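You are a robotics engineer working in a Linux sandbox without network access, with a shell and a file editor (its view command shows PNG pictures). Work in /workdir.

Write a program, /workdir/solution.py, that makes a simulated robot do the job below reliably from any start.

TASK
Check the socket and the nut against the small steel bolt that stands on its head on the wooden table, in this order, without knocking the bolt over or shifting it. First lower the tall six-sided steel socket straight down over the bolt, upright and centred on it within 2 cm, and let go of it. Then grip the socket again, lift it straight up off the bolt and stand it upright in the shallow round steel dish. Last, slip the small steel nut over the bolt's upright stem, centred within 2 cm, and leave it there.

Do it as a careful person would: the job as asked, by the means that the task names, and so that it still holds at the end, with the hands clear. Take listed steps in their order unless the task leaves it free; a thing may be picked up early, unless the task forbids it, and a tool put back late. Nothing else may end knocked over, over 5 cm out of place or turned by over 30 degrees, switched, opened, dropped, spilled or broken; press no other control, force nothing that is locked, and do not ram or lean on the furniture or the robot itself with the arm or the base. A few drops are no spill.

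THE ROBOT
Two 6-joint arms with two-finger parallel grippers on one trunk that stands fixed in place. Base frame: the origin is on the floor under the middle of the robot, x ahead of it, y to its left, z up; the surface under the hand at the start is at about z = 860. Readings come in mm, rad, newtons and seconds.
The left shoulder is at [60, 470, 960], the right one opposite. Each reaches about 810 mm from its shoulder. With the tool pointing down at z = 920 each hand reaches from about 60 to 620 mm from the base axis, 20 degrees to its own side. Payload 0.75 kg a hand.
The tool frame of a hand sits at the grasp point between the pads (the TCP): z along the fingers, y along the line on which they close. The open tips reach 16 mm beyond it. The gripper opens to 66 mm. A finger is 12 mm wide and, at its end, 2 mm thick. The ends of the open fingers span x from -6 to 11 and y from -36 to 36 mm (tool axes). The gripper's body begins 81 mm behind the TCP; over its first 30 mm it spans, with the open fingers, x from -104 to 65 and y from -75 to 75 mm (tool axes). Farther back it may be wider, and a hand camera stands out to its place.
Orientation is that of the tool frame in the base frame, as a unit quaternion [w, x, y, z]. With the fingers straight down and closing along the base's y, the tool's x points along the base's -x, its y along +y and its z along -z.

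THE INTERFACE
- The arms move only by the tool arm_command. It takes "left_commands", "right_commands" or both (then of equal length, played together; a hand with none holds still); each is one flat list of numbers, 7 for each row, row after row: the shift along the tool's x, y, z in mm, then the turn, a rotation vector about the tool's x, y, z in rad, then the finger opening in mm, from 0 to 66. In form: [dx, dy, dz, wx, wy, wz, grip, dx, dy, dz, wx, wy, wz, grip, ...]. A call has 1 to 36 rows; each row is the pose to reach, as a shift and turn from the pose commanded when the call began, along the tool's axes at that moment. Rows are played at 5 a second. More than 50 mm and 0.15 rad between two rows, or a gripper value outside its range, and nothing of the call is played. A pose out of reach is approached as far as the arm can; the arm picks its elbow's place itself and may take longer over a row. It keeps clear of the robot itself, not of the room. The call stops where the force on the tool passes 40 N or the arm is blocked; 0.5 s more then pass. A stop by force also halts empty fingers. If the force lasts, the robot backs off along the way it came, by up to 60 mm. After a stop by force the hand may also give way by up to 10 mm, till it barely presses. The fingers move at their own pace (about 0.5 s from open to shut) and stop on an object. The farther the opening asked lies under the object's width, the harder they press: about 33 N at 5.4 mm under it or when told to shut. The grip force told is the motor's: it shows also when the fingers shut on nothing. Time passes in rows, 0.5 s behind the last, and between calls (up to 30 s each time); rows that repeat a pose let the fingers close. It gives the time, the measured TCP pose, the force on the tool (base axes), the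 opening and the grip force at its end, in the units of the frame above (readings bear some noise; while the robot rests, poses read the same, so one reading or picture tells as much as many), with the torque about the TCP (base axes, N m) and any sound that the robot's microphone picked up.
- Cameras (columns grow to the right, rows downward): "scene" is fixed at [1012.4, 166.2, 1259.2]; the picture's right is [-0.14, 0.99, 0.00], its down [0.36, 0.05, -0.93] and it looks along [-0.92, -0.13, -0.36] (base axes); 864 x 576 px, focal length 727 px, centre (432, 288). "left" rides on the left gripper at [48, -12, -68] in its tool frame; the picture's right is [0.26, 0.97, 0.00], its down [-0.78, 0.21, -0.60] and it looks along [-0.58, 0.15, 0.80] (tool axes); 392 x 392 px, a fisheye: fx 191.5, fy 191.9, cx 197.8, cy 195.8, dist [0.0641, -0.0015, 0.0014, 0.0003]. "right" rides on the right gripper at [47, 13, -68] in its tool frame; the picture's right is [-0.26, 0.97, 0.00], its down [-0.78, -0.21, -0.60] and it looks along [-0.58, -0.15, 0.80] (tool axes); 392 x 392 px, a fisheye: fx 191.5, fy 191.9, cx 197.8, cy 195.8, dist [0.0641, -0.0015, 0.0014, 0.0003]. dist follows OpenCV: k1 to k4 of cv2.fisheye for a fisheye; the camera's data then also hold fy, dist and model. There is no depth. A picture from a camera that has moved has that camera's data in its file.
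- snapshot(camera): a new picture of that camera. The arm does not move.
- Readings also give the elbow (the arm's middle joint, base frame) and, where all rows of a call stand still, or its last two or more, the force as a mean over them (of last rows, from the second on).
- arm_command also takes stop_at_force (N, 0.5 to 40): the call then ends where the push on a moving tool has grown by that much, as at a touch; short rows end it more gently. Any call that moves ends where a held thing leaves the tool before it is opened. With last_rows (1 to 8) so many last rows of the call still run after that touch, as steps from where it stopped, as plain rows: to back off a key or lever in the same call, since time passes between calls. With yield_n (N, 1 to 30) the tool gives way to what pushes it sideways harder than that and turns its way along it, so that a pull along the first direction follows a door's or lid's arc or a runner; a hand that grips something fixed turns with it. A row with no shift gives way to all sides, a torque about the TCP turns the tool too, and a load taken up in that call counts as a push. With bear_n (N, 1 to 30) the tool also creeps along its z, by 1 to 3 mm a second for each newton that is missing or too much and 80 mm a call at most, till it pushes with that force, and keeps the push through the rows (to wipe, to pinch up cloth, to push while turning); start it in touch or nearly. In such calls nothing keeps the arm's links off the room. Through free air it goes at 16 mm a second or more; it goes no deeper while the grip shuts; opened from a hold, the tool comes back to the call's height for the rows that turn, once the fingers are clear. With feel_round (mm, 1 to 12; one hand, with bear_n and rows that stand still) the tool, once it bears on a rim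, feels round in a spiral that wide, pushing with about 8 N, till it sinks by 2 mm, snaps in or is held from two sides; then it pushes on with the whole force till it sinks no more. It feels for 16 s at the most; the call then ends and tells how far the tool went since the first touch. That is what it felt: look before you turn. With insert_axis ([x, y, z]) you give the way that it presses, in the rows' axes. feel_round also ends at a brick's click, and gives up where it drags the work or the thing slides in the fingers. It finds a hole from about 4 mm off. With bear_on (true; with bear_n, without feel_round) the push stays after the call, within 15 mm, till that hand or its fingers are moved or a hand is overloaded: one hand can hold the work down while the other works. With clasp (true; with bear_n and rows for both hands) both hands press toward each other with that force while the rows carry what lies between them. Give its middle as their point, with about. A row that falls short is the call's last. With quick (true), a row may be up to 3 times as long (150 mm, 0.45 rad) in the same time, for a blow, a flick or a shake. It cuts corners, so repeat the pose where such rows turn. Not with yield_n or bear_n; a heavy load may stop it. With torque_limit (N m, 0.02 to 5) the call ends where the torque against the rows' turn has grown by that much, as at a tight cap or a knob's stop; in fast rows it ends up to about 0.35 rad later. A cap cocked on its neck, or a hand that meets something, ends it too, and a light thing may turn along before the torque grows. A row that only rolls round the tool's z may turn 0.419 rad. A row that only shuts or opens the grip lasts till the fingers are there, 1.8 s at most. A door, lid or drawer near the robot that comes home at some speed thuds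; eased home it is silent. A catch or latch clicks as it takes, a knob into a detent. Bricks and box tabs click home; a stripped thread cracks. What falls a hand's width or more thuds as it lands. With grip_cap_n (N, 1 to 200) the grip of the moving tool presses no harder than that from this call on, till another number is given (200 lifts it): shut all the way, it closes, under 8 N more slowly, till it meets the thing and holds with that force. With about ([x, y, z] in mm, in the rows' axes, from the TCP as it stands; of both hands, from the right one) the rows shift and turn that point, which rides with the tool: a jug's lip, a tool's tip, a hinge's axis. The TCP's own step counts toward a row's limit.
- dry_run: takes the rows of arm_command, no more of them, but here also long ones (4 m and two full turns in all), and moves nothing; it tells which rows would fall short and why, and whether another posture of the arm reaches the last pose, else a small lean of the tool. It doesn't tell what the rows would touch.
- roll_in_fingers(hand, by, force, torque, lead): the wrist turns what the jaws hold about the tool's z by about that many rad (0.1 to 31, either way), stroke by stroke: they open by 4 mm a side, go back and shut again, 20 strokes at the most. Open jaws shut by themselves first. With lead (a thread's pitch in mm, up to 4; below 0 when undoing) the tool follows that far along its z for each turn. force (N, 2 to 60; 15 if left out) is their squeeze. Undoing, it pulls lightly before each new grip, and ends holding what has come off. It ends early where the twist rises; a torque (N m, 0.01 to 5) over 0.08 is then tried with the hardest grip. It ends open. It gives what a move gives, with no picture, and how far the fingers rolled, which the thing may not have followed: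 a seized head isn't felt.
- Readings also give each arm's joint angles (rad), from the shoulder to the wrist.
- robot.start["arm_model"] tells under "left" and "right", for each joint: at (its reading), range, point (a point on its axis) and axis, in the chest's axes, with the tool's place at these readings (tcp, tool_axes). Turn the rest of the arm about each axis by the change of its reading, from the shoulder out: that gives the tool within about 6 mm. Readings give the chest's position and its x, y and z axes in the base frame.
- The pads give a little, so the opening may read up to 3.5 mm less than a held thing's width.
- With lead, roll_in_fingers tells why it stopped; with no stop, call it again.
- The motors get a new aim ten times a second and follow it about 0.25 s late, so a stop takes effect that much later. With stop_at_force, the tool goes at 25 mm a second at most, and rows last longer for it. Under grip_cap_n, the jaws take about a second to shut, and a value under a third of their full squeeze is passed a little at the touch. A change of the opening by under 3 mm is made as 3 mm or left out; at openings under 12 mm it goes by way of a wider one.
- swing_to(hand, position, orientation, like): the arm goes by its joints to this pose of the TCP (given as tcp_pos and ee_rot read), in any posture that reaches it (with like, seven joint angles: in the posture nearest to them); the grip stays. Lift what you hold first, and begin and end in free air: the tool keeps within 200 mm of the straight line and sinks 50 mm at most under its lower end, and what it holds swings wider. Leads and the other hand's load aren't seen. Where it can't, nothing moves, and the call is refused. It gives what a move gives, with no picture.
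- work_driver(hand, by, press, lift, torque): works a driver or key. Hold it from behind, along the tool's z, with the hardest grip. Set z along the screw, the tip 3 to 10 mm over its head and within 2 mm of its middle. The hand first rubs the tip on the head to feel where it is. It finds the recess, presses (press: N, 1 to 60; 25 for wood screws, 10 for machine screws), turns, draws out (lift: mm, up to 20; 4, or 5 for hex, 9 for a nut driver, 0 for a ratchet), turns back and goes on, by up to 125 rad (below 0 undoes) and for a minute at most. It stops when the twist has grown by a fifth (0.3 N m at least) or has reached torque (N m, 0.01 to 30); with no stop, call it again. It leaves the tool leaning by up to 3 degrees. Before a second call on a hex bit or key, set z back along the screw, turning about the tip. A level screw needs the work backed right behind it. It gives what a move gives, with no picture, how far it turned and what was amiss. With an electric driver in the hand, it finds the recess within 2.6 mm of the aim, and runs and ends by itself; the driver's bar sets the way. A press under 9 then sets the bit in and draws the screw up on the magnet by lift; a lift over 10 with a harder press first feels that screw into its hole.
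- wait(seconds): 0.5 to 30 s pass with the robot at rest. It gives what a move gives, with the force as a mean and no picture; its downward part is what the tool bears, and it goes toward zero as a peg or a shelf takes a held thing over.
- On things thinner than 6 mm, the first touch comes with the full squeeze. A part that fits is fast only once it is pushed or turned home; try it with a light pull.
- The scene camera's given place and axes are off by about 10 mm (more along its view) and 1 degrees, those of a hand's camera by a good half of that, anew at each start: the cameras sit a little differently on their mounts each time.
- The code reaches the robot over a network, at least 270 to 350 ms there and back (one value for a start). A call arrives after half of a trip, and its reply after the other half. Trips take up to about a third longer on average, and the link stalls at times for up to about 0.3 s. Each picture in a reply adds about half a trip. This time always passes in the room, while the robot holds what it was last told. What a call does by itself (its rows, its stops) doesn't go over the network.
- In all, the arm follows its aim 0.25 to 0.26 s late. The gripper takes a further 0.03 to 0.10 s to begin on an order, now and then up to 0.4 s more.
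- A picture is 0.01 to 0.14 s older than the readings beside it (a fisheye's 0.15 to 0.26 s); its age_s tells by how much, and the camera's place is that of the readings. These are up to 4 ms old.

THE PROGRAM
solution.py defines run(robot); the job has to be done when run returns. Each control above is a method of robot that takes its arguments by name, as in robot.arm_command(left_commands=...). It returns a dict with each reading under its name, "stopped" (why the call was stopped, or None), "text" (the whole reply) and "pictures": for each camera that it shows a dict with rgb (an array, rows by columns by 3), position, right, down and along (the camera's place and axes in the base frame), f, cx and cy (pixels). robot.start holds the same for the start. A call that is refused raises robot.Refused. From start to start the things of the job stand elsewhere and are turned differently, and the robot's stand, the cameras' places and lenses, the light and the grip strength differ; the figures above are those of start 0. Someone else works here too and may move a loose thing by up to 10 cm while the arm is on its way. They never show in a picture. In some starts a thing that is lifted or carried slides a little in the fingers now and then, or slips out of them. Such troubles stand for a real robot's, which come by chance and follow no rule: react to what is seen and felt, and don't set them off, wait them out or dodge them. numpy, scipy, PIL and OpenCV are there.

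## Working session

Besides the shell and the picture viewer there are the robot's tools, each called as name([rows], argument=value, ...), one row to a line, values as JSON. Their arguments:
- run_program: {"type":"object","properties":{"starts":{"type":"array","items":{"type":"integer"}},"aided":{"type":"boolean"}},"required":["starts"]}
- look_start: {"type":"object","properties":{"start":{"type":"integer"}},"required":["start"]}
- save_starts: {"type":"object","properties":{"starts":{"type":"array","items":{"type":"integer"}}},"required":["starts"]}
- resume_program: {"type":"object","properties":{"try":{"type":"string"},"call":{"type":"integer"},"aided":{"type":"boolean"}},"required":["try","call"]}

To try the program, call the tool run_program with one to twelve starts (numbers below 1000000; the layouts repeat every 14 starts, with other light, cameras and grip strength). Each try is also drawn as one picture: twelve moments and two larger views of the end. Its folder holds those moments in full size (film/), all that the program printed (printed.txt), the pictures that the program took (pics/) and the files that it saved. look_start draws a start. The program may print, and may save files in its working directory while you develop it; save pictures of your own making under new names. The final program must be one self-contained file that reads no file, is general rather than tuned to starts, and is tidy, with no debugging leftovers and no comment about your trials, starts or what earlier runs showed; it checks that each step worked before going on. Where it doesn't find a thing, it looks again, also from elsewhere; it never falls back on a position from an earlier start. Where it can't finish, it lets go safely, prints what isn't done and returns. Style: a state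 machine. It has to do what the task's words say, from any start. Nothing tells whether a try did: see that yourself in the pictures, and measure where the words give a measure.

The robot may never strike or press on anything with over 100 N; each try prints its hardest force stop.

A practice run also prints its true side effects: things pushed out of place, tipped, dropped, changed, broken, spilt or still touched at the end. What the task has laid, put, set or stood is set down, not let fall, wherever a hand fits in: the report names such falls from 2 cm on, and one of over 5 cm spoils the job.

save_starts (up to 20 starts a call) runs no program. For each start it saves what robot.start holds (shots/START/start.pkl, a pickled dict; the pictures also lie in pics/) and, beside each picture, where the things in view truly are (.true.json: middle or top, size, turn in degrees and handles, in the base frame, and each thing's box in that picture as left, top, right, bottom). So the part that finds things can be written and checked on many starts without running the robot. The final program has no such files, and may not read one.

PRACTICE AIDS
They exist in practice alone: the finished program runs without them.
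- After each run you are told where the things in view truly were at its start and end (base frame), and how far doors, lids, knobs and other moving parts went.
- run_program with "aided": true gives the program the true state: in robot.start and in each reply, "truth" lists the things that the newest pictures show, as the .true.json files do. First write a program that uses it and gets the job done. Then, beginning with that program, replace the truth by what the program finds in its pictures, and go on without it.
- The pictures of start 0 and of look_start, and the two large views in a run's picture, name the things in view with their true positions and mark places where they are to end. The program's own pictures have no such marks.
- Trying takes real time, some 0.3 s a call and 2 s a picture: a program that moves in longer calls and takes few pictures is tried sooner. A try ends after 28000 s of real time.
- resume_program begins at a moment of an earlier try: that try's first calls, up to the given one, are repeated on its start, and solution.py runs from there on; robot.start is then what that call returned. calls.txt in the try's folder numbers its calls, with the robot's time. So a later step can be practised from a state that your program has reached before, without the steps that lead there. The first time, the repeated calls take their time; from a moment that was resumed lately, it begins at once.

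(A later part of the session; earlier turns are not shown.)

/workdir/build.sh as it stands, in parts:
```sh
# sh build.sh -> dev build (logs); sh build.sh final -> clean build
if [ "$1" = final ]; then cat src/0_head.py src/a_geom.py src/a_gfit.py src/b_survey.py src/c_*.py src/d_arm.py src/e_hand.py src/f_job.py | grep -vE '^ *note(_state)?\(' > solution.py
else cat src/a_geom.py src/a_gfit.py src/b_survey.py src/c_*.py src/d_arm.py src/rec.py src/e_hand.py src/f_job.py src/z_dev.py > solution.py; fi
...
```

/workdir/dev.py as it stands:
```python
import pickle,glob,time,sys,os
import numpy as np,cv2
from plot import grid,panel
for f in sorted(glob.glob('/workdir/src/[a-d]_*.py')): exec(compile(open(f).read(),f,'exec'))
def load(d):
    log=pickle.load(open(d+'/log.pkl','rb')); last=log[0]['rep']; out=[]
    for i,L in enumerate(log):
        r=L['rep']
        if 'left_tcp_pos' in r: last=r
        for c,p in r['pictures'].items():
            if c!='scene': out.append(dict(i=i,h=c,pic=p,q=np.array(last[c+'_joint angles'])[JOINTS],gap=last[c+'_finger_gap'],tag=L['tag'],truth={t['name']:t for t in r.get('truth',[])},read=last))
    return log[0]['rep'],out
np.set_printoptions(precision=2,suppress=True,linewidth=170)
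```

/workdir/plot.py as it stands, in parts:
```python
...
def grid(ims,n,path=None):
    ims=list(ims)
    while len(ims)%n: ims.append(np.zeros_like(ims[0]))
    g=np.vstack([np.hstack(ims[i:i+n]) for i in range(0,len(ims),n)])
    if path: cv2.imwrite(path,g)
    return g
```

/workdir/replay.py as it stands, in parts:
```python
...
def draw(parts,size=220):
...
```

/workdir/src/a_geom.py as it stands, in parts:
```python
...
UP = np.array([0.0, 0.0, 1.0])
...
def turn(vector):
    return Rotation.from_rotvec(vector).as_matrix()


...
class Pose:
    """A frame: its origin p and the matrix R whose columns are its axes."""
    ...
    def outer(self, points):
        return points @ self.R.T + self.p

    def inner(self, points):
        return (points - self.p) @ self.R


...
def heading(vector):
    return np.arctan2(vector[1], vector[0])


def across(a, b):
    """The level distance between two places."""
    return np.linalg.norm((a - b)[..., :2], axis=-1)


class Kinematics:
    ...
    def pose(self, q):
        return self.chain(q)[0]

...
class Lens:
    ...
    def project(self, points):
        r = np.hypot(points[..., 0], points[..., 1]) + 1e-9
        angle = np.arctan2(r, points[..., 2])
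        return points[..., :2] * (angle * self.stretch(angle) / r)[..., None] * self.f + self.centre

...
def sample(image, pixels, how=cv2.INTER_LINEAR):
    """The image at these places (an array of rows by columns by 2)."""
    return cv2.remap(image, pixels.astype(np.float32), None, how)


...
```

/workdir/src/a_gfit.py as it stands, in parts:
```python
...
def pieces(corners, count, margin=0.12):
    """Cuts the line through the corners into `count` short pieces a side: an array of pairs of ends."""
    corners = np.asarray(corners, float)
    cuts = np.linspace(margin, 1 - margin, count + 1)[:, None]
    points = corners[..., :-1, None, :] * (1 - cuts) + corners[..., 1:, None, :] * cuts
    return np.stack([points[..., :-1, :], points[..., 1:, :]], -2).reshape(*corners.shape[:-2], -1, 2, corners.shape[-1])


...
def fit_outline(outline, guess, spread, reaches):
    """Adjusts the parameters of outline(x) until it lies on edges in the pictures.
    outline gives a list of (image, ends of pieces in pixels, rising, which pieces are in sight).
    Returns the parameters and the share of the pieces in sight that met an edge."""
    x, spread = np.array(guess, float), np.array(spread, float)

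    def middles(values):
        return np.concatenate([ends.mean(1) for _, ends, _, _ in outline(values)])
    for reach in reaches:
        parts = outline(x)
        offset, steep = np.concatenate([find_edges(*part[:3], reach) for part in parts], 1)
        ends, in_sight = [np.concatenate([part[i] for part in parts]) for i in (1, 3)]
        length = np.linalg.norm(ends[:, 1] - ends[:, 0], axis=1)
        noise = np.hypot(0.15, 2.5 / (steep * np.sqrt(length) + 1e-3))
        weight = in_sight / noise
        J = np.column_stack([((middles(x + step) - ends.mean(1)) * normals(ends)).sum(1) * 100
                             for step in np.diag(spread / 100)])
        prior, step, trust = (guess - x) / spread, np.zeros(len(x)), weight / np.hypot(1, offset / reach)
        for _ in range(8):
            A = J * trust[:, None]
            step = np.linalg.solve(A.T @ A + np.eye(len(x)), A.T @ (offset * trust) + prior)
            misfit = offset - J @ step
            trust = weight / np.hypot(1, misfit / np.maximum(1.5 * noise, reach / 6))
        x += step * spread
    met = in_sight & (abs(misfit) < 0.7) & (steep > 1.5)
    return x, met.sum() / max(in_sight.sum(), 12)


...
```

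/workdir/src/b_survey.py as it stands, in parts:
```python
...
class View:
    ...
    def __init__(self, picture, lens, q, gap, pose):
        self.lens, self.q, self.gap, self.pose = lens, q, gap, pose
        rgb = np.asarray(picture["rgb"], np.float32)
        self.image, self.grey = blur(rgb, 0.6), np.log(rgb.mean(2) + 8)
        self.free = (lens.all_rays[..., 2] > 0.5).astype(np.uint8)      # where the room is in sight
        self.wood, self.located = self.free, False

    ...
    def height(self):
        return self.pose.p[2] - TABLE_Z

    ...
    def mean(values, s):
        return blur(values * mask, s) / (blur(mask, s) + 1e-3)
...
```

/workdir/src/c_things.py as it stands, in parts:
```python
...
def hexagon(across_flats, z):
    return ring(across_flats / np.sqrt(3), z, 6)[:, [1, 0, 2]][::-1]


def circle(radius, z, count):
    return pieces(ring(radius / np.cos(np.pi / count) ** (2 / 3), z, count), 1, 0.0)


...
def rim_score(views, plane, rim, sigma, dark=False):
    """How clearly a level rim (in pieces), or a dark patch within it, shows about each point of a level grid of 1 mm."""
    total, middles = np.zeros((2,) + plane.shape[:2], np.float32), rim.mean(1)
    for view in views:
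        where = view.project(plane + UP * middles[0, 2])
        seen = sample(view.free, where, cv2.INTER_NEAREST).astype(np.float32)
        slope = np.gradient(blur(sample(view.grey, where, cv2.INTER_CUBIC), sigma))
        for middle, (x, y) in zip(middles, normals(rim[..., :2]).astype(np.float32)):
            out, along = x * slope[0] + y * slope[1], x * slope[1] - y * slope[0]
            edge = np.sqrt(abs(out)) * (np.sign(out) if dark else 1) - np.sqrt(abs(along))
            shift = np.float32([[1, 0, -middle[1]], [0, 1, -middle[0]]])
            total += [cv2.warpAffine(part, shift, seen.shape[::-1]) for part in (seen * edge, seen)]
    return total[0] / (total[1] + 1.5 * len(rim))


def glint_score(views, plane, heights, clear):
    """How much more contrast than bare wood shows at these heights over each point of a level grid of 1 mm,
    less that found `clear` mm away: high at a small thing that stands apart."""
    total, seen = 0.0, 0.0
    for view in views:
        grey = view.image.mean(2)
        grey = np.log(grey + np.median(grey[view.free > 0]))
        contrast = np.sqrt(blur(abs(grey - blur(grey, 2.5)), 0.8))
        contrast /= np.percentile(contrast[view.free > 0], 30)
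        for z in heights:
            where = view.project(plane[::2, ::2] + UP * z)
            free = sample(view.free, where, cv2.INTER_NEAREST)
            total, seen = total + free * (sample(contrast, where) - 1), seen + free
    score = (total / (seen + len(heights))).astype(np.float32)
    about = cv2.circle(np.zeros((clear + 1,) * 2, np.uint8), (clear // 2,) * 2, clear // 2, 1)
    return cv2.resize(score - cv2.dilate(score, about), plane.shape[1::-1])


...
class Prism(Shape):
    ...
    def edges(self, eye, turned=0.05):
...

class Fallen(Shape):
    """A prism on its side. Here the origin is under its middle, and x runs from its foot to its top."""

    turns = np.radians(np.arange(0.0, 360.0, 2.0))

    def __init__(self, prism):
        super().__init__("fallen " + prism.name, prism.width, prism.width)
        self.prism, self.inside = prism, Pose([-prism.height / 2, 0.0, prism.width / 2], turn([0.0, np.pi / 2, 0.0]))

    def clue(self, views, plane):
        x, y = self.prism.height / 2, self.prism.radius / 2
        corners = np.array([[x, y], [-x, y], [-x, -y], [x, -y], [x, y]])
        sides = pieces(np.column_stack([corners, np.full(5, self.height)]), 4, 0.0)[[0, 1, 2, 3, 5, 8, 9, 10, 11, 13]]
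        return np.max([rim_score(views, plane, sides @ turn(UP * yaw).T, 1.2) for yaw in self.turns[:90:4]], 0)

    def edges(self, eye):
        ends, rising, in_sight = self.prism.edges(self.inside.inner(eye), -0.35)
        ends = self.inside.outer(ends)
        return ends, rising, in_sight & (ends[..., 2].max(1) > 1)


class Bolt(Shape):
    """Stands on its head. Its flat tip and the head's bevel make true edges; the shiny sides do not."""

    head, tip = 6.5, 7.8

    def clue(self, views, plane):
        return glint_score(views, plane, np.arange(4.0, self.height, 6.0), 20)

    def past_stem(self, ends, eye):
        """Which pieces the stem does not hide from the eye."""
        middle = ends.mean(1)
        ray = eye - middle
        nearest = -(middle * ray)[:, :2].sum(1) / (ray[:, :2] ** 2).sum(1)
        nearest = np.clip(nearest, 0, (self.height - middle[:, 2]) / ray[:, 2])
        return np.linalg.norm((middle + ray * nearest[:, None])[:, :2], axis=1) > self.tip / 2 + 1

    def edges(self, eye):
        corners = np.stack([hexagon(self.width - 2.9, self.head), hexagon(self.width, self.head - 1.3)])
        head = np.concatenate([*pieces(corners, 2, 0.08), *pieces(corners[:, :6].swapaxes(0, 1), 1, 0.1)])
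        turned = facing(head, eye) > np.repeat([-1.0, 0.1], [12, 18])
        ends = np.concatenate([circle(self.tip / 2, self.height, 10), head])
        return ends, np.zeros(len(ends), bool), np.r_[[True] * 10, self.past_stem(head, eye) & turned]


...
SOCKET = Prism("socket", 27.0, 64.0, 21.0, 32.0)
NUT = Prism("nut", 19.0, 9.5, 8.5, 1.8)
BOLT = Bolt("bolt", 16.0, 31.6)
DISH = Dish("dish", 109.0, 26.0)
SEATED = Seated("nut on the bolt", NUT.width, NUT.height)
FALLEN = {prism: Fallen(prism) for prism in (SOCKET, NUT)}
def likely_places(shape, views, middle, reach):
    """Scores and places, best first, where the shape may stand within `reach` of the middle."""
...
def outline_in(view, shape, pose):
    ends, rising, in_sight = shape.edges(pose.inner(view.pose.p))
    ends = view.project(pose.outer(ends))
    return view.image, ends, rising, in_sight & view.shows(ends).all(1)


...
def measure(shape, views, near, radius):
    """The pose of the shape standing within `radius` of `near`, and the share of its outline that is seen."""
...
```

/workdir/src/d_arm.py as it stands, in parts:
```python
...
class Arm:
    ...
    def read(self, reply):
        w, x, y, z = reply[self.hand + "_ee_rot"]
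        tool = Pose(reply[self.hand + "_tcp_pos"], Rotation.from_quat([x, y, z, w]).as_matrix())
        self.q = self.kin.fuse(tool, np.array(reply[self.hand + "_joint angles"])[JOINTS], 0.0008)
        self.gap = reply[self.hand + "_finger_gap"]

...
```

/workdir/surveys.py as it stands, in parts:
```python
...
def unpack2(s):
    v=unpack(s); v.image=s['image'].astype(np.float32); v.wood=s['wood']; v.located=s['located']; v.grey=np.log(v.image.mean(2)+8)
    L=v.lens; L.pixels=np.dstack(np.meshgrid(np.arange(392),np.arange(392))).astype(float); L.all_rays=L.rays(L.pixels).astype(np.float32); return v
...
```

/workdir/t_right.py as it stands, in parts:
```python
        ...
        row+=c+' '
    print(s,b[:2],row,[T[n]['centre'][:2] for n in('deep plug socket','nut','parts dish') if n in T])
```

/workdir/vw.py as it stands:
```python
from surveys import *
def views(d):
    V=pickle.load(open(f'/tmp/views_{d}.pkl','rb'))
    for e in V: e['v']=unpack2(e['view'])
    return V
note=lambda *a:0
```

View /workdir/pics/a.png

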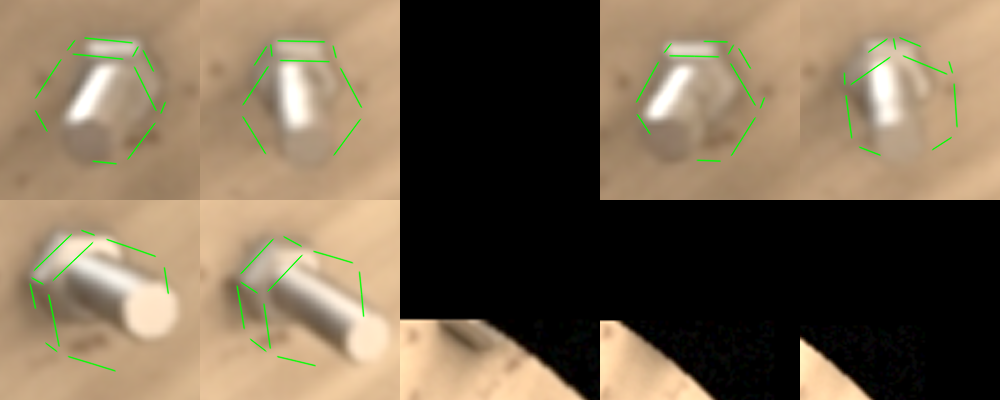

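```bash
cd /workdir && cat > t_x.py <<'E'
from vw import *
import dev,collections
src=open('src/a_gfit.py').read().replace("    return x, met.sum()","    LAST[:]=[steep[in_sight],misfit[in_sight],length[in_sight]]\n    return x, met.sum()")
dev.LAST=LAST=[]; exec(src,dev.__dict__); dev.note=note
NAMES={SOCKET:'deep plug socket',NUT:'nut',BOLT:'bolt',DISH:'parts dish'}
rows=[]; rng=np.random.default_rng(0)
d=sys.argv[1]
V=views(d)
for a,b in zip(V,V[1:]):
    if a['tag']!='find' or b['tag']!='find' or a['hand']!=b['hand'] or b['i']-a['i']>3 or np.linalg.norm(a['v'].pose.p-b['v'].pose.p)>60: continue
    vs=[a['v'],b['v']]; mid=(np.array(a['tool'][0])+b['tool'][0])/2
    off=dict(l=[2,-4,0],r=[0,0,0])[a['hand'][0]] if d[-1]=='1' else dict(l=[-12,-4,0],r=[0,0,0])[a['hand'][0]]
    on=a['truth']['nut']['centre'][2]==871
    for shape in (BOLT,NUT,SOCKET):
        t=a['truth'][NAMES[shape]]; c=np.array(t['centre'])+off
        for _,p in likely_places(shape,vs,mid,100.)[:3]:
            P,m=measure(shape,vs,p,4.5); true=across(P.p,c)<14
            if true and (t['tilt']>5 or on or t['centre'][2]>893): continue
            rows.append((shape.name,true,m,*[x.copy() for x in LAST],across(P.p,mid)))
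    c=np.array(a['truth']['bolt']['centre'])+off
    if across(c,mid)<40 and across(c,np.array(a['truth']['deep plug socket']['centre']))>20:
        P,m=measure(SEATED,vs,np.r_[c[:2],866.5],3.); rows.append(('seated',on,m,*[x.copy() for x in LAST],0))
    if len(rows)>150: break
pickle.dump(rows,open('/tmp/met_%s.pkl'%d,'wb'))
E
export OMP_NUM_THREADS=1; (python t_x.py 023_start1 & python t_x.py 023_start2; wait) 2>&1 | tail -5
cat > t_met.py <<'E'
import pickle,glob,numpy as np
rows=sum([pickle.load(open(f,'rb')) for f in glob.glob('/tmp/met_*.pkl')],[])
np.set_printoptions(precision=2,suppress=True,linewidth=170)
for name in ('bolt','nut','socket','seated'):
    for lab,f in [('s>1.5',lambda s,m,l:(s>1.5)&(abs(m)<.7)),('s>2.5',lambda s,m,l:(s>2.5)&(abs(m)<.7)),('s>4',lambda s,m,l:(s>4)&(abs(m)<.7)),('soft5',lambda s,m,l:np.clip(s/5,0,1)*(abs(m)<.7)),('soft5g',lambda s,m,l:np.clip(s/5,0,1)*np.exp(-(m/.6)**2))]:
        T=np.sort([f(*r[3:6]).sum()/max(len(r[3]),12) for r in rows if r[0]==name and r[1]]); F=np.sort([f(*r[3:6]).sum()/max(len(r[3]),12) for r in rows if r[0]==name and not r[1]])[::-1]
        print(name,lab,len(T),len(F),'true low',T[:4],'med %.2f'%np.median(T),'false high',F[:4])
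E
python t_met.py
```

```text
bolt s>1.5 14 78 true low [0.42 0.5  0.55 0.56] med 0.66 false high [0.6  0.55 0.55 0.54]
bolt s>2.5 14 78 true low [0.38 0.46 0.49 0.5 ] med 0.63 false high [0.56 0.55 0.5  0.48]
bolt s>4 14 78 true low [0.36 0.42 0.47 0.48] med 0.62 false high [0.53 0.47 0.44 0.43]
bolt soft5 14 78 true low [0.39 0.47 0.51 0.51] med 0.63 false high [0.54 0.53 0.5  0.47]
bolt soft5g 14 78 true low [0.34 0.4  0.44 0.46] med 0.53 false high [0.44 0.4  0.39 0.38]
nut s>1.5 7 91 true low [0.55 0.55 0.77 0.78] med 0.78 false high [0.59 0.53 0.5  0.5 ]
nut s>2.5 7 91 true low [0.55 0.55 0.71 0.71] med 0.71 false high [0.5  0.48 0.43 0.43]
nut s>4 7 91 true low [0.52 0.55 0.69 0.71] med 0.71 false high [0.42 0.42 0.42 0.35]
nut soft5 7 91 true low [0.57 0.57 0.72 0.75] med 0.75 false high [0.51 0.46 0.44 0.44]
nut soft5g 7 91 true low [0.52 0.53 0.65 0.68] med 0.68 false high [0.4  0.4  0.38 0.37]
socket s>1.5 8 91 true low [0.85 0.88 0.9  0.91] med 0.91 false high [0.92 0.67 0.65 0.62]
socket s>2.5 8 91 true low [0.83 0.85 0.86 0.87] med 0.87 false high [0.92 0.67 0.58 0.53]
socket s>4 8 91 true low [0.73 0.75 0.78 0.8 ] med 0.80 false high [0.83 0.5  0.5  0.47]
socket soft5 8 91 true low [0.83 0.84 0.85 0.86] med 0.86 false high [0.89 0.61 0.52 0.52]
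socket soft5g 8 91 true low [0.67 0.71 0.72 0.73] med 0.73 false high [0.7  0.52 0.47 0.45]
seated s>1.5 6 10 true low [0.58 0.73 0.8  0.83] med 0.82 false high [0.67 0.59 0.57 0.56]
seated s>2.5 6 10 true low [0.55 0.7  0.7  0.76] med 0.73 false high [0.67 0.56 0.5  0.48]
seated s>4 6 10 true low [0.55 0.57 0.6  0.62] med 0.61 false high [0.53 0.5  0.41 0.39]
seated soft5 6 10 true low [0.57 0.67 0.68 0.73] med 0.71 false high [0.61 0.56 0.49 0.46]
seated soft5g 6 10 true low [0.43 0.55 0.59 0.62] med 0.61 false high [0.44 0.4  0.39 0.37]
```

```bash
cd /workdir && cat > t_x.py <<'E'
from vw import *
import dev; dev.note=note
d=sys.argv[1]
V=views(d); n=0
for a,b in zip(V,V[1:]):
    if a['tag']!='find' or b['tag']!='find' or a['hand']!=b['hand'] or b['i']-a['i']>3 or np.linalg.norm(a['v'].pose.p-b['v'].pose.p)>60: continue
    vs=[a['v'],b['v']]; mid=(np.array(a['tool'][0])+b['tool'][0])/2
    off=dict(l=[2,-4,0],r=[0,0,0])[a['hand'][0]] if d[-1]=='1' else dict(l=[-12,-4,0],r=[0,0,0])[a['hand'][0]]
    s=''
    for c,p in likely_places(BOLT,vs,mid,130.)[:4]:
        P,m=measure(BOLT,vs,p,4.5)
        nm=min([(across(P.p,np.array(t['centre'])+off),k) for k,t in a['truth'].items() if 'centre' in t])
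        s+=' | %s %.2f %.2f d%d'%(nm[1][:4] if nm[0]<25 else '----',c,m,across(P.p,mid))
    print(d[-1],a['i'],a['hand'][0],round(a['v'].height()),s); n+=1
    if n>11: break
E
export OMP_NUM_THREADS=1; (python t_x.py 023_start1 >/tmp/a & python t_x.py 023_start2 > /tmp/b; wait) 2>&1 | tail -5; cat /tmp/a /tmp/b
```

```text
1 28 l 172  | bolt 2.64 0.73 d12 | ---- 0.33 0.33 d54 | ---- 0.32 0.34 d69 | ---- 0.31 0.42 d71
1 33 l 196  | bolt 1.11 0.67 d99 | ---- 0.58 0.33 d66 | deep 0.42 0.34 d11 | ---- 0.30 0.24 d43
1 75 l 169  | ---- 0.57 0.48 d50 | ---- 0.51 0.43 d85 | ---- 0.44 0.25 d38 | ---- 0.42 0.32 d82
1 79 l 192  | ---- 0.45 0.15 d74 | ---- 0.42 0.26 d56 | ---- 0.42 0.43 d127 | ---- 0.38 0.18 d86
1 115 l 177  | bolt 2.37 0.67 d10 | nut 0.46 0.50 d98 | deep 0.43 0.62 d130 | ---- 0.41 0.26 d72
1 119 l 163  | nut 1.64 0.47 d9 | bolt 1.39 0.80 d97 | ---- 0.70 0.24 d65 | ---- 0.32 0.43 d148
1 176 l 176  | bolt 1.77 0.59 d8 | ---- 0.47 0.31 d73 | ---- 0.44 0.40 d55 | deep 0.39 0.58 d130
1 178 l 175  | bolt 2.00 0.59 d10 | ---- 0.53 0.34 d73 | deep 0.47 0.43 d132 | ---- 0.44 0.28 d54
1 180 l 169  | bolt 1.96 0.54 d11 | ---- 0.69 0.21 d73 | deep 0.43 0.48 d133 | ---- 0.38 0.26 d54
1 182 l 171  | bolt 1.95 0.55 d10 | ---- 0.49 0.23 d74 | ---- 0.45 0.50 d143 | deep 0.43 0.48 d132
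1 185 l 174  | bolt 1.96 0.47 d10 | ---- 0.63 0.31 d72 | deep 0.43 0.48 d132 | ---- 0.39 0.20 d83
1 191 l 222  | bolt 0.64 0.45 d134 | ---- 0.53 0.31 d19 | ---- 0.43 0.38 d51 | ---- 0.37 0.51 d184
2 27 l 180  | bolt 2.52 0.76 d8 | ---- 0.58 0.33 d95 | ---- 0.37 0.26 d90 | ---- 0.34 0.30 d39
2 32 l 265  | bolt 1.42 0.57 d126 | ---- 0.93 0.41 d118 | ---- 0.58 0.39 d75 | deep 0.35 0.32 d33
2 65 l 184  | bolt 2.40 0.55 d9 | ---- 0.43 0.42 d173 | deep 0.41 0.16 d81 | deep 0.35 0.24 d82
2 72 r 233  | ---- 0.43 0.44 d72 | ---- 0.33 0.32 d48 | ---- 0.32 0.42 d51 | ---- 0.32 0.33 d51
2 78 r 263  | nut 1.84 0.50 d91 | ---- 0.49 0.55 d40 | ---- 0.38 0.39 d25 | ---- 0.36 0.47 d45
2 108 l 182  | bolt 2.44 0.56 d9 | deep 0.72 0.23 d90 | ---- 0.39 0.29 d38 | ---- 0.28 0.35 d92
2 115 r 261  | nut 1.14 0.37 d106 | ---- 0.53 0.38 d15 | ---- 0.43 0.41 d70 | ---- 0.29 0.40 d182
2 117 r 261  | nut 1.46 0.39 d92 | ---- 0.44 0.44 d21 | ---- 0.41 0.42 d42 | ---- 0.33 0.51 d16
2 120 r 257  | nut 1.97 0.60 d88 | ---- 0.72 0.41 d32 | ---- 0.37 0.40 d48 | ---- 0.30 0.43 d19
2 150 l 184  | bolt 2.22 0.50 d10 | deep 0.78 0.23 d89 | ---- 0.42 0.32 d92 | ---- 0.32 0.24 d93
2 154 l 197  | bolt 1.07 0.77 d86 | ---- 0.60 0.41 d71 | ---- 0.42 0.52 d146 | ---- 0.40 0.23 d33
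2 176 l 184  | bolt 2.37 0.65 d10 | ---- 0.89 0.30 d97 | ---- 0.72 0.45 d89 | ---- 0.57 0.64 d164
```

```bash
cd /workdir && cat > t_x.py <<'E'
from vw import *
import dev; dev.note=note
d=sys.argv[1]
V=views(d); n=0; ims=[]
for a,b in zip(V,V[1:]):
    if a['tag']!='find' or b['tag']!='find' or a['hand']!=b['hand'] or b['i']-a['i']>3 or np.linalg.norm(a['v'].pose.p-b['v'].pose.p)>60: continue
    vs=[a['v'],b['v']]; mid=(np.array(a['tool'][0])+b['tool'][0])/2
    off=dict(l=[2,-4,0],r=[0,0,0])[a['hand'][0]] if d[-1]=='1' else dict(l=[-12,-4,0],r=[0,0,0])[a['hand'][0]]
    if d[-1]=='2' and a['i']<170: continue
    for shape in ((FALLEN[SOCKET],SOCKET) if d[-1]=='2' else (SOCKET,NUT,DISH,FALLEN[SOCKET])):
        s=''; t0=time.time()
        for k,(c,p) in enumerate(likely_places(shape,vs,mid,130.)[:2]):
            P,m=measure(shape,vs,p,4.5)
            nm=min([(across(P.p,np.array(t['centre'])+off),k) for k,t in a['truth'].items() if 'centre' in t])
            s+=' | %s %.2f %.2f d%d'%(nm[1][:4] if nm[0]<25 else '----',c,m,across(P.p,mid))
            if shape is FALLEN[SOCKET] and d[-1]=='2' and k==0: s+=str(P.p[:2].round(1))+' %d'%np.degrees(heading(P.R[:,0])); ims+=draw([outline_in(v,shape,P) for v in vs],250)
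        print(d[-1],a['i'],a['hand'][0],round(a['v'].height()),shape.name[:8],s,'%.1fs'%(time.time()-t0))
    n+=1
    if n>5: break
if ims: grid(ims,6,'pics/a.png')
E
export OMP_NUM_THREADS=1; (python t_x.py 023_start1 >/tmp/a & python t_x.py 023_start2 > /tmp/b; wait) 2>&1 | tail -5; cat /tmp/a /tmp/b
```

```text
1 28 l 172 socket  | deep 0.21 0.85 d75 | ---- 0.06 0.28 d89 0.2s
1 28 l 172 nut  | deep 0.16 0.42 d89 | deep 0.06 0.35 d59 0.2s
1 28 l 172 dish  | part 0.05 0.88 d137 | ---- 0.04 0.00 d140 0.1s
1 28 l 172 fallen s  | ---- 0.17 0.31 d88 | ---- 0.16 0.33 d97 1.8s
1 33 l 196 socket  | deep 0.36 0.95 d11 | ---- 0.08 0.44 d121 0.2s
1 33 l 196 nut  | bolt 0.07 0.48 d98 | ---- 0.07 0.23 d37 0.2s
1 33 l 196 dish  | part 0.05 0.45 d189 | ---- 0.04 0.17 d150 0.1s
1 33 l 196 fallen s  | ---- 0.19 0.29 d96 | ---- 0.16 0.44 d83 1.7s
1 75 l 169 socket  | ---- 0.10 0.00 d75 | ---- 0.06 0.40 d91 0.2s
1 75 l 169 nut  | ---- 0.10 0.08 d77 | ---- 0.09 0.00 d89 0.2s
1 75 l 169 dish  | part 0.12 0.75 d12 | ---- 0.05 0.17 d126 0.1s
1 75 l 169 fallen s  | ---- 0.18 0.21 d87 | ---- 0.16 0.39 d74 1.7s
1 79 l 192 socket  | deep 0.38 0.91 d10 | ---- 0.08 0.36 d89 0.2s
1 79 l 192 nut  | nut 0.18 0.77 d105 | ---- 0.08 0.26 d38 0.2s
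1 79 l 192 dish  | part 0.08 0.78 d134 | ---- 0.04 0.17 d144 0.1s
1 79 l 192 fallen s  | ---- 0.17 0.29 d89 | ---- 0.17 0.25 d108 1.7s
1 115 l 177 socket  | ---- 0.07 0.29 d83 | ---- 0.07 0.31 d81 0.2s
1 115 l 177 nut  | nut 0.14 0.82 d107 | ---- 0.06 0.25 d97 0.2s
1 115 l 177 dish  | deep 0.05 0.66 d134 | ---- 0.04 0.00 d136 0.1s
1 115 l 177 fallen s  | ---- 0.17 0.24 d98 | ---- 0.17 0.33 d93 1.7s
1 119 l 163 socket  | ---- 0.07 0.48 d180 | ---- 0.07 0.17 d100 0.2s
1 119 l 163 nut  | nut 0.25 0.93 d12 | ---- 0.06 0.24 d99 0.2s
1 119 l 163 dish  | deep 0.10 0.91 d195 | ---- 0.06 0.37 d163 0.1s
1 119 l 163 fallen s  | ---- 0.16 0.17 d93 | ---- 0.15 0.08 d94 1.8s
2 176 l 184 fallen s  | ---- 0.18 0.50 d118[228.5  63.3] -15 | ---- 0.17 0.17 d111 1.8s
2 176 l 184 socket  | ---- 0.10 0.42 d103 | ---- 0.06 0.54 d106 0.2s
2 178 l 186 fallen s  | ---- 0.18 0.67 d115[228.5  63.1] 165 | ---- 0.16 0.23 d106 1.7s
2 178 l 186 socket  | ---- 0.09 0.28 d200 | ---- 0.06 0.42 d115 0.2s
2 180 l 197 fallen s  | ---- 0.17 0.41 d116[215.2  47.2] 169 | ---- 0.17 0.33 d108 1.7s
2 180 l 197 socket  | ---- 0.09 0.58 d105 | ---- 0.07 0.17 d125 0.2s
2 188 r 162 fallen s  | ---- 0.17 0.29 d111[236.5 -36.4] -162 | ---- 0.15 0.71 d102 1.8s
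2 188 r 162 socket  | deep 0.11 0.42 d92 | ---- 0.06 0.08 d116 0.2s
2 193 r 252 fallen s  | ---- 0.20 0.59 d81[ 515.  -395.5] -94 | ---- 0.19 0.32 d89 1.8s
2 193 r 252 socket  | ---- 0.10 0.17 d87 | ---- 0.08 0.28 d105 0.2s
2 200 l 177 fallen s  | ---- 0.17 0.17 d121[233.   63.9] 44 | ---- 0.17 0.39 d112 1.8s
2 200 l 177 socket  | ---- 0.09 0.25 d103 | ---- 0.07 0.36 d199 0.2s
```

View /workdir/pics/a.png

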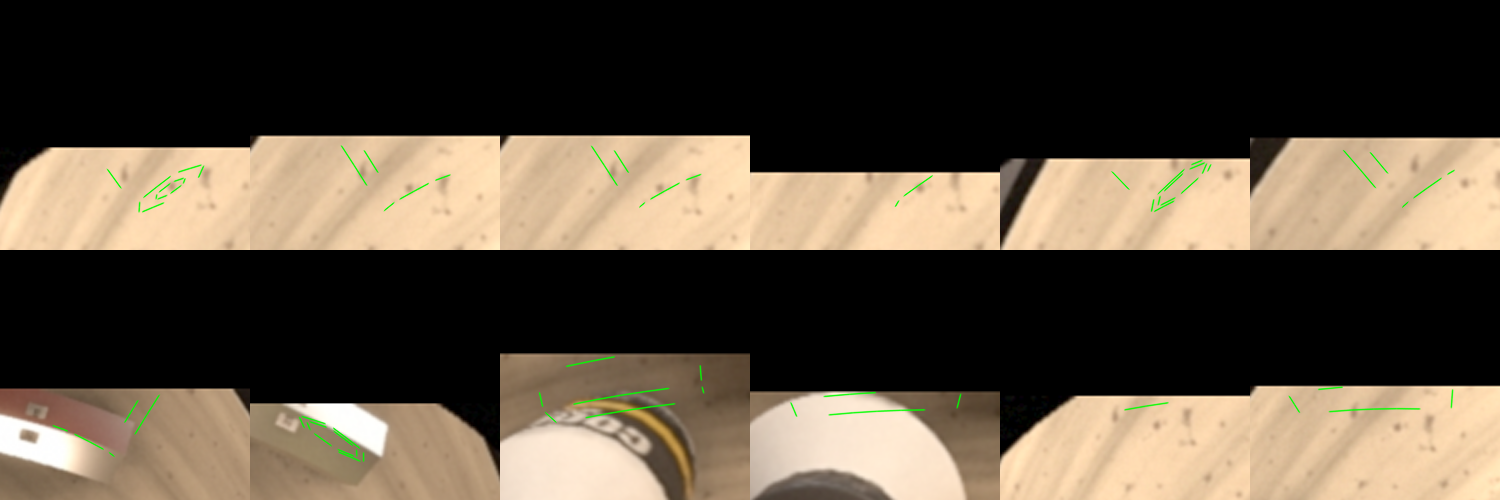

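```bash
cd /workdir && python - <<'E'
s=open('src/b_survey.py').read()
s=s.replace("""        self.free = (lens.all_rays[..., 2] > 0.5).astype(np.uint8)      # where the room is in sight
""","""        self.free = np.pad(lens.all_rays[4:-4, 4:-4, 2] > 0.5, 4).astype(np.uint8)      # where the room is in sight
""")
open('src/b_survey.py','w').write(s)
s=open('src/c_things.py').read()
s=s.replace("""        seen = sample(view.free, where, cv2.INTER_NEAREST).astype(np.float32)
        slope =""","""        seen = cv2.erode(sample(view.free, where, cv2.INTER_NEAREST), None).astype(np.float32)
        slope =""")
open('src/c_things.py','w').write(s)
s=open('vw.py').read()
s=s.replace("e['v']=unpack2(e['view'])","e['v']=unpack2(e['view']); e['v'].free=np.pad(e['v'].free[4:-4,4:-4],4)")
open('vw.py','w').write(s)
E
export OMP_NUM_THREADS=1; (python t_x.py 023_start1 >/tmp/a & python t_x.py 023_start2 > /tmp/b; wait) 2>&1 | tail -5; grep fallen /tmp/a; grep fallen /tmp/b
```

```text
1 28 l 172 fallen s  | ---- 0.10 0.33 d160 | ---- 0.10 0.34 d171 1.9s
1 33 l 196 fallen s  | ---- 0.10 0.18 d104 | ---- 0.10 0.39 d80 1.7s
1 75 l 169 fallen s  | ---- 0.06 0.20 d52 | ---- 0.06 0.17 d45 1.7s
1 79 l 192 fallen s  | ---- 0.13 0.30 d176 | ---- 0.12 0.31 d165 1.8s
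1 115 l 177 fallen s  | ---- 0.10 0.20 d139 | ---- 0.10 0.28 d127 1.8s
1 119 l 163 fallen s  | ---- 0.12 0.22 d91 | ---- 0.12 0.27 d92 1.7s
2 176 l 184 fallen s  | ---- 0.13 0.23 d158[197.2 -51.3] 106 | ---- 0.12 0.35 d150 1.9s
2 178 l 186 fallen s  | deep 0.15 0.49 d74[271.8 -41.8] 116 | ---- 0.13 0.30 d171 1.8s
2 180 l 197 fallen s  | deep 0.16 0.44 d58[271.5 -41.5] -60 | ---- 0.13 0.43 d123 1.7s
2 188 r 162 fallen s  | ---- 0.13 0.34 d159[206.1  88. ] -100 | ---- 0.13 0.35 d182 1.8s
2 193 r 252 fallen s  | ---- 0.07 0.57 d88[ 667.6 -408.9] -88 | ---- 0.07 0.50 d103 1.8s
2 200 l 177 fallen s  | deep 0.11 0.55 d107[265.1 -45.9] -61 | ---- 0.07 0.29 d170 1.8s
```

View /workdir/pics/a.png

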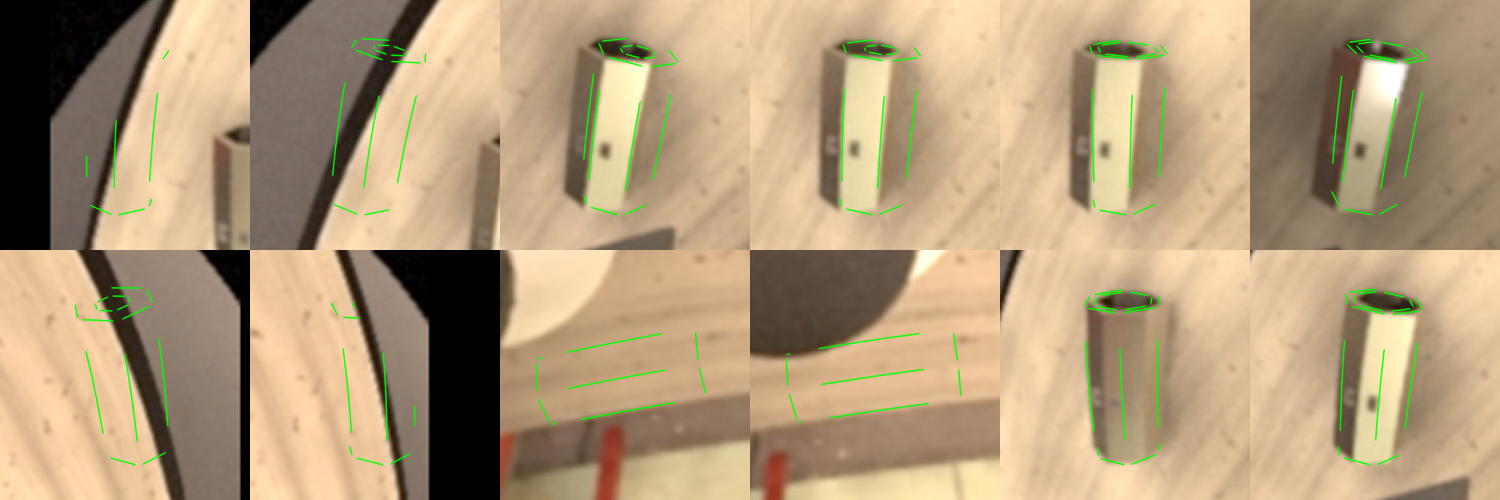

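```bash
cd /workdir && python - <<'E'
from dev import *
print(hexagon(27.,0.))
import inspect
E
grep -n "def hexagon" -A2 src/c_things.py; grep -n "def flats" -A3 src/e_hand.py
```

```text
[[ -0.    15.59   0.  ]
 [-13.5    7.79   0.  ]
 [-13.5   -7.79   0.  ]
 [  0.   -15.59   0.  ]
 [ 13.5   -7.79   0.  ]
 [ 13.5    7.79   0.  ]
 [  0.    15.59   0.  ]]
14:def hexagon(across_flats, z):
15-    return ring(across_flats / np.sqrt(3), z, 6)[:, [1, 0, 2]][::-1]
16-
19:def flats(pose):
20-    """The six azimuths that are square to the sides of a six-sided thing."""
21-    return heading(pose.R[:, 0]) + np.arange(6) * np.pi / 3
22-
```

```bash
cd /workdir && cat > t_y.py <<'E'
from vw import *
ims=[]
for d in('023_start1','023_start2'):
  V=views(d)
  for name,S in(('socket',SOCKET),('nut',NUT)):
    for e in [e for e in V if e['load']==name][:2]:
        v=e['v']; T=Pose(*e['tool']); H=Pose(*e['held']); P=T*H; ends,_,ok=S.edges(P.inner(v.pose.p))
        print(d,name,v.gap,H.R[:,0],H.R[:,1])
        ims+=draw([(v.image,v.project(P.outer(ends)),0,ok)],300)
grid(ims,6,'pics/a.png')
F=FALLEN[SOCKET]; e,_,ok=F.edges(np.array([0,0,200.])); print(e[ok].mean(1)[-16::4], F.inside.R)
E
python t_y.py
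```

```text
023_start1 socket 26.7 [-0.99 -0.01  0.17] [-0.    1.    0.01]
023_start1 socket 26.7 [-0.99 -0.01  0.17] [-0.    1.    0.01]
023_start1 nut 17.7 [-0.98 -0.02  0.19] [-0.02  1.    0.  ]
023_start1 nut 17.7 [-0.98 -0.02  0.19] [-0.02  1.    0.  ]
023_start2 socket 27.0 [-0.98  0.    0.18] [ 0.  1. -0.]
023_start2 socket 27.0 [-0.98  0.    0.18] [ 0.  1. -0.]
[[-14.4   15.59  13.5 ]
 [-14.4    7.79  27.  ]
 [-14.4   -7.79  27.  ]
 [-14.4  -15.59  13.5 ]] [[ 0.  0.  1.]
 [ 0.  1.  0.]
 [-1.  0.  0.]]
```

View /workdir/pics/a.png

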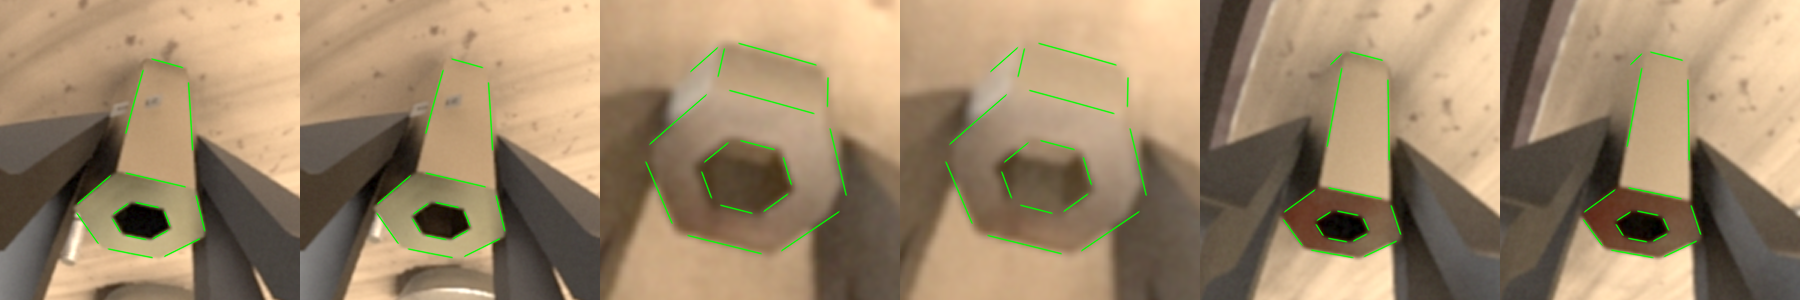

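```bash
cd /workdir; grep -h "^gripped" runs/0*/notes.txt | cut -c1-90 | awk '{print $2}' | sort | uniq -c | tr '\n' ';'; cat t_slip.py | head -20
```

```text
      1 17.6;      6 17.7;      4 17.8;      8 17.9;      4 18.0;      1 20.2;      1 26.6;      6 26.7;      1 26.8;     10 27.0;      3 27.1;"""changes of the held thing's true place in the tool's axes"""
import pickle,glob,sys,numpy as np
from scipy.spatial.transform import Rotation
np.set_printoptions(precision=1,suppress=True,linewidth=200)
for d in sorted(sum([glob.glob('runs/%s_*'%a) for a in sys.argv[1:]],[])):
    L=pickle.load(open(d+'/log.pkl','rb')); prev={}
    for i,l in enumerate(L):
        r=l['rep']
        if 'time_s' not in r: continue
        for h in('left','right'):
            w,x,y,z=r[h+'_ee_rot']; R=Rotation.from_quat([x,y,z,w]).as_matrix(); p=np.array(r[h+'_tcp_pos']); cur=None
            for t in r.get('truth',[]):
                if t['name'] in('deep plug socket','nut') and r[h+'_grasp_force']>8 and (np.linalg.norm(p-t['centre'])<60 or (h in prev and prev[h][0]==t['name'])):
                    cur=(t['name'],(t['centre']-p)@R,np.array(t['centre']),t['tilt'],i,prev[h][5] if h in prev else r['time_s'])
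                    if h in prev and prev[h][0]==cur[0] and np.linalg.norm(cur[1]-prev[h][1])>2.2: print(d[5:],i,l['tag'],cur[0][:4],'rel world',R@(cur[1]-prev[h][1]),'from',prev[h][2],'to',cur[2],'tilt',cur[3],'gap',r[h+'_finger_gap'],'rows',len(l['args'].get(h+'_commands',[]))//7)
            if cur: prev[h]=cur
            else: prev.pop(h,None)
```

```bash
cd /workdir && python - <<'E'
s=open('src/c_things.py').read()
old=s[s.index("class Fallen(Shape)"):s.index("class Bolt(Shape)")]
new='''class Fallen(Shape):
    """A prism on its side. Here the origin is under its middle, and x runs from its foot to its top."""

    turns = np.radians(np.arange(0.0, 360.0, 2.0))

    def __init__(self, prism):
        super().__init__("fallen " + prism.name, prism.width, prism.width)
        self.prism = prism
        self.inside = Pose([-prism.height / 2, 0.0, prism.width / 2], turn([0.0, np.pi / 2, 0.0]) @ turn(UP * np.pi / 6))

    def clue(self, views, plane):
        x, y, z = self.prism.height / 2, self.width / 2, self.width / 2 + self.radius / 2
        ridge = pieces([[-x, 0, z + self.radius / 2], [x, 0, z + self.radius / 2]], 5, 0.0)
        border = pieces([[x, y, z], [-x, y, z], [-x, -y, z], [x, -y, z], [x, y, z]], 3, 0.0)
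        score = np.max([sum(rim_score(views, plane, rim @ turn(UP * yaw).T, 1.3) for rim in (ridge, border, border))
                        for yaw in self.turns[:90:4]], 0)
        return apart(score, 50)

    def edges(self, eye):
        ends, rising, in_sight = self.prism.edges(self.inside.inner(eye), -0.35)
        ends = self.inside.outer(ends)
        return ends, rising, in_sight & (ends[..., 2].max(1) > 7)


'''
s=s.replace(old,new)
s=s.replace('''    score = (total / (seen + len(heights))).astype(np.float32)
    about = cv2.circle(np.zeros((clear + 1,) * 2, np.uint8), (clear // 2,) * 2, clear // 2, 1)
    return cv2.resize(score - cv2.dilate(score, about), plane.shape[1::-1])
''','''    return cv2.resize((total / (seen + len(heights))).astype(np.float32), plane.shape[1::-1])


def apart(score, radius):
    """The score less the highest one found `radius` away: high where a thing stands by itself."""
    return score - cv2.dilate(score, cv2.circle(np.zeros((2 * radius + 1,) * 2, np.uint8), (radius, radius), radius, 1))
''').replace('''def glint_score(views, plane, heights, clear):
    """How much more contrast than bare wood shows at these heights over each point of a level grid of 1 mm,
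    less that found `clear` mm away: high at a small thing that stands apart."""''','''def glint_score(views, plane, heights):
    """How much more contrast than bare wood shows at these heights over each point of a level grid of 1 mm."""''').replace("return glint_score(views, plane, np.arange(4.0, self.height, 6.0), 20)","return apart(glint_score(views, plane, np.arange(4.0, self.height, 6.0)), 20)")
open('src/c_things.py','w').write(s)
E
export OMP_NUM_THREADS=1; (python t_x.py 023_start1 >/tmp/a & python t_x.py 023_start2 > /tmp/b; wait) 2>&1 | tail -5; grep fallen /tmp/a; grep fallen /tmp/b
```

```text
1 28 l 172 fallen s  | deep 0.07 0.53 d83 | ---- 0.05 0.34 d86 3.5s
1 33 l 196 fallen s  | ---- 0.08 0.42 d152 | ---- 0.05 0.30 d139 3.3s
1 75 l 169 fallen s  | ---- 0.03 0.33 d48 | ---- 0.03 0.45 d84 3.3s
1 79 l 192 fallen s  | part 0.06 0.47 d120 | ---- 0.06 0.42 d169 3.3s
1 115 l 177 fallen s  | deep 0.07 0.38 d134 | ---- 0.05 0.38 d152 3.5s
1 119 l 163 fallen s  | ---- 0.11 0.40 d137 | ---- 0.06 0.29 d103 3.4s
2 176 l 184 fallen s  | deep 0.28 0.83 d98[266.  -45.7] -64 | ---- 0.05 0.41 d55 3.8s
2 178 l 186 fallen s  | deep 0.32 0.83 d81[265.9 -45.5] -64 | ---- 0.06 0.24 d170 3.6s
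2 180 l 197 fallen s  | deep 0.30 0.78 d65[265.9 -45.5] -64 | ---- 0.06 0.32 d122 3.4s
2 188 r 162 fallen s  | deep 0.18 0.86 d79[274.9 -42.8] -63 | ---- 0.08 0.43 d81 3.3s
2 193 r 252 fallen s  | ---- 0.05 0.42 d148[ 599.3 -217.7] -163 | ---- 0.05 0.46 d67 3.3s
2 200 l 177 fallen s  | deep 0.28 0.78 d106[265.9 -45.5] -64 | ---- 0.05 0.38 d144 3.4s
```

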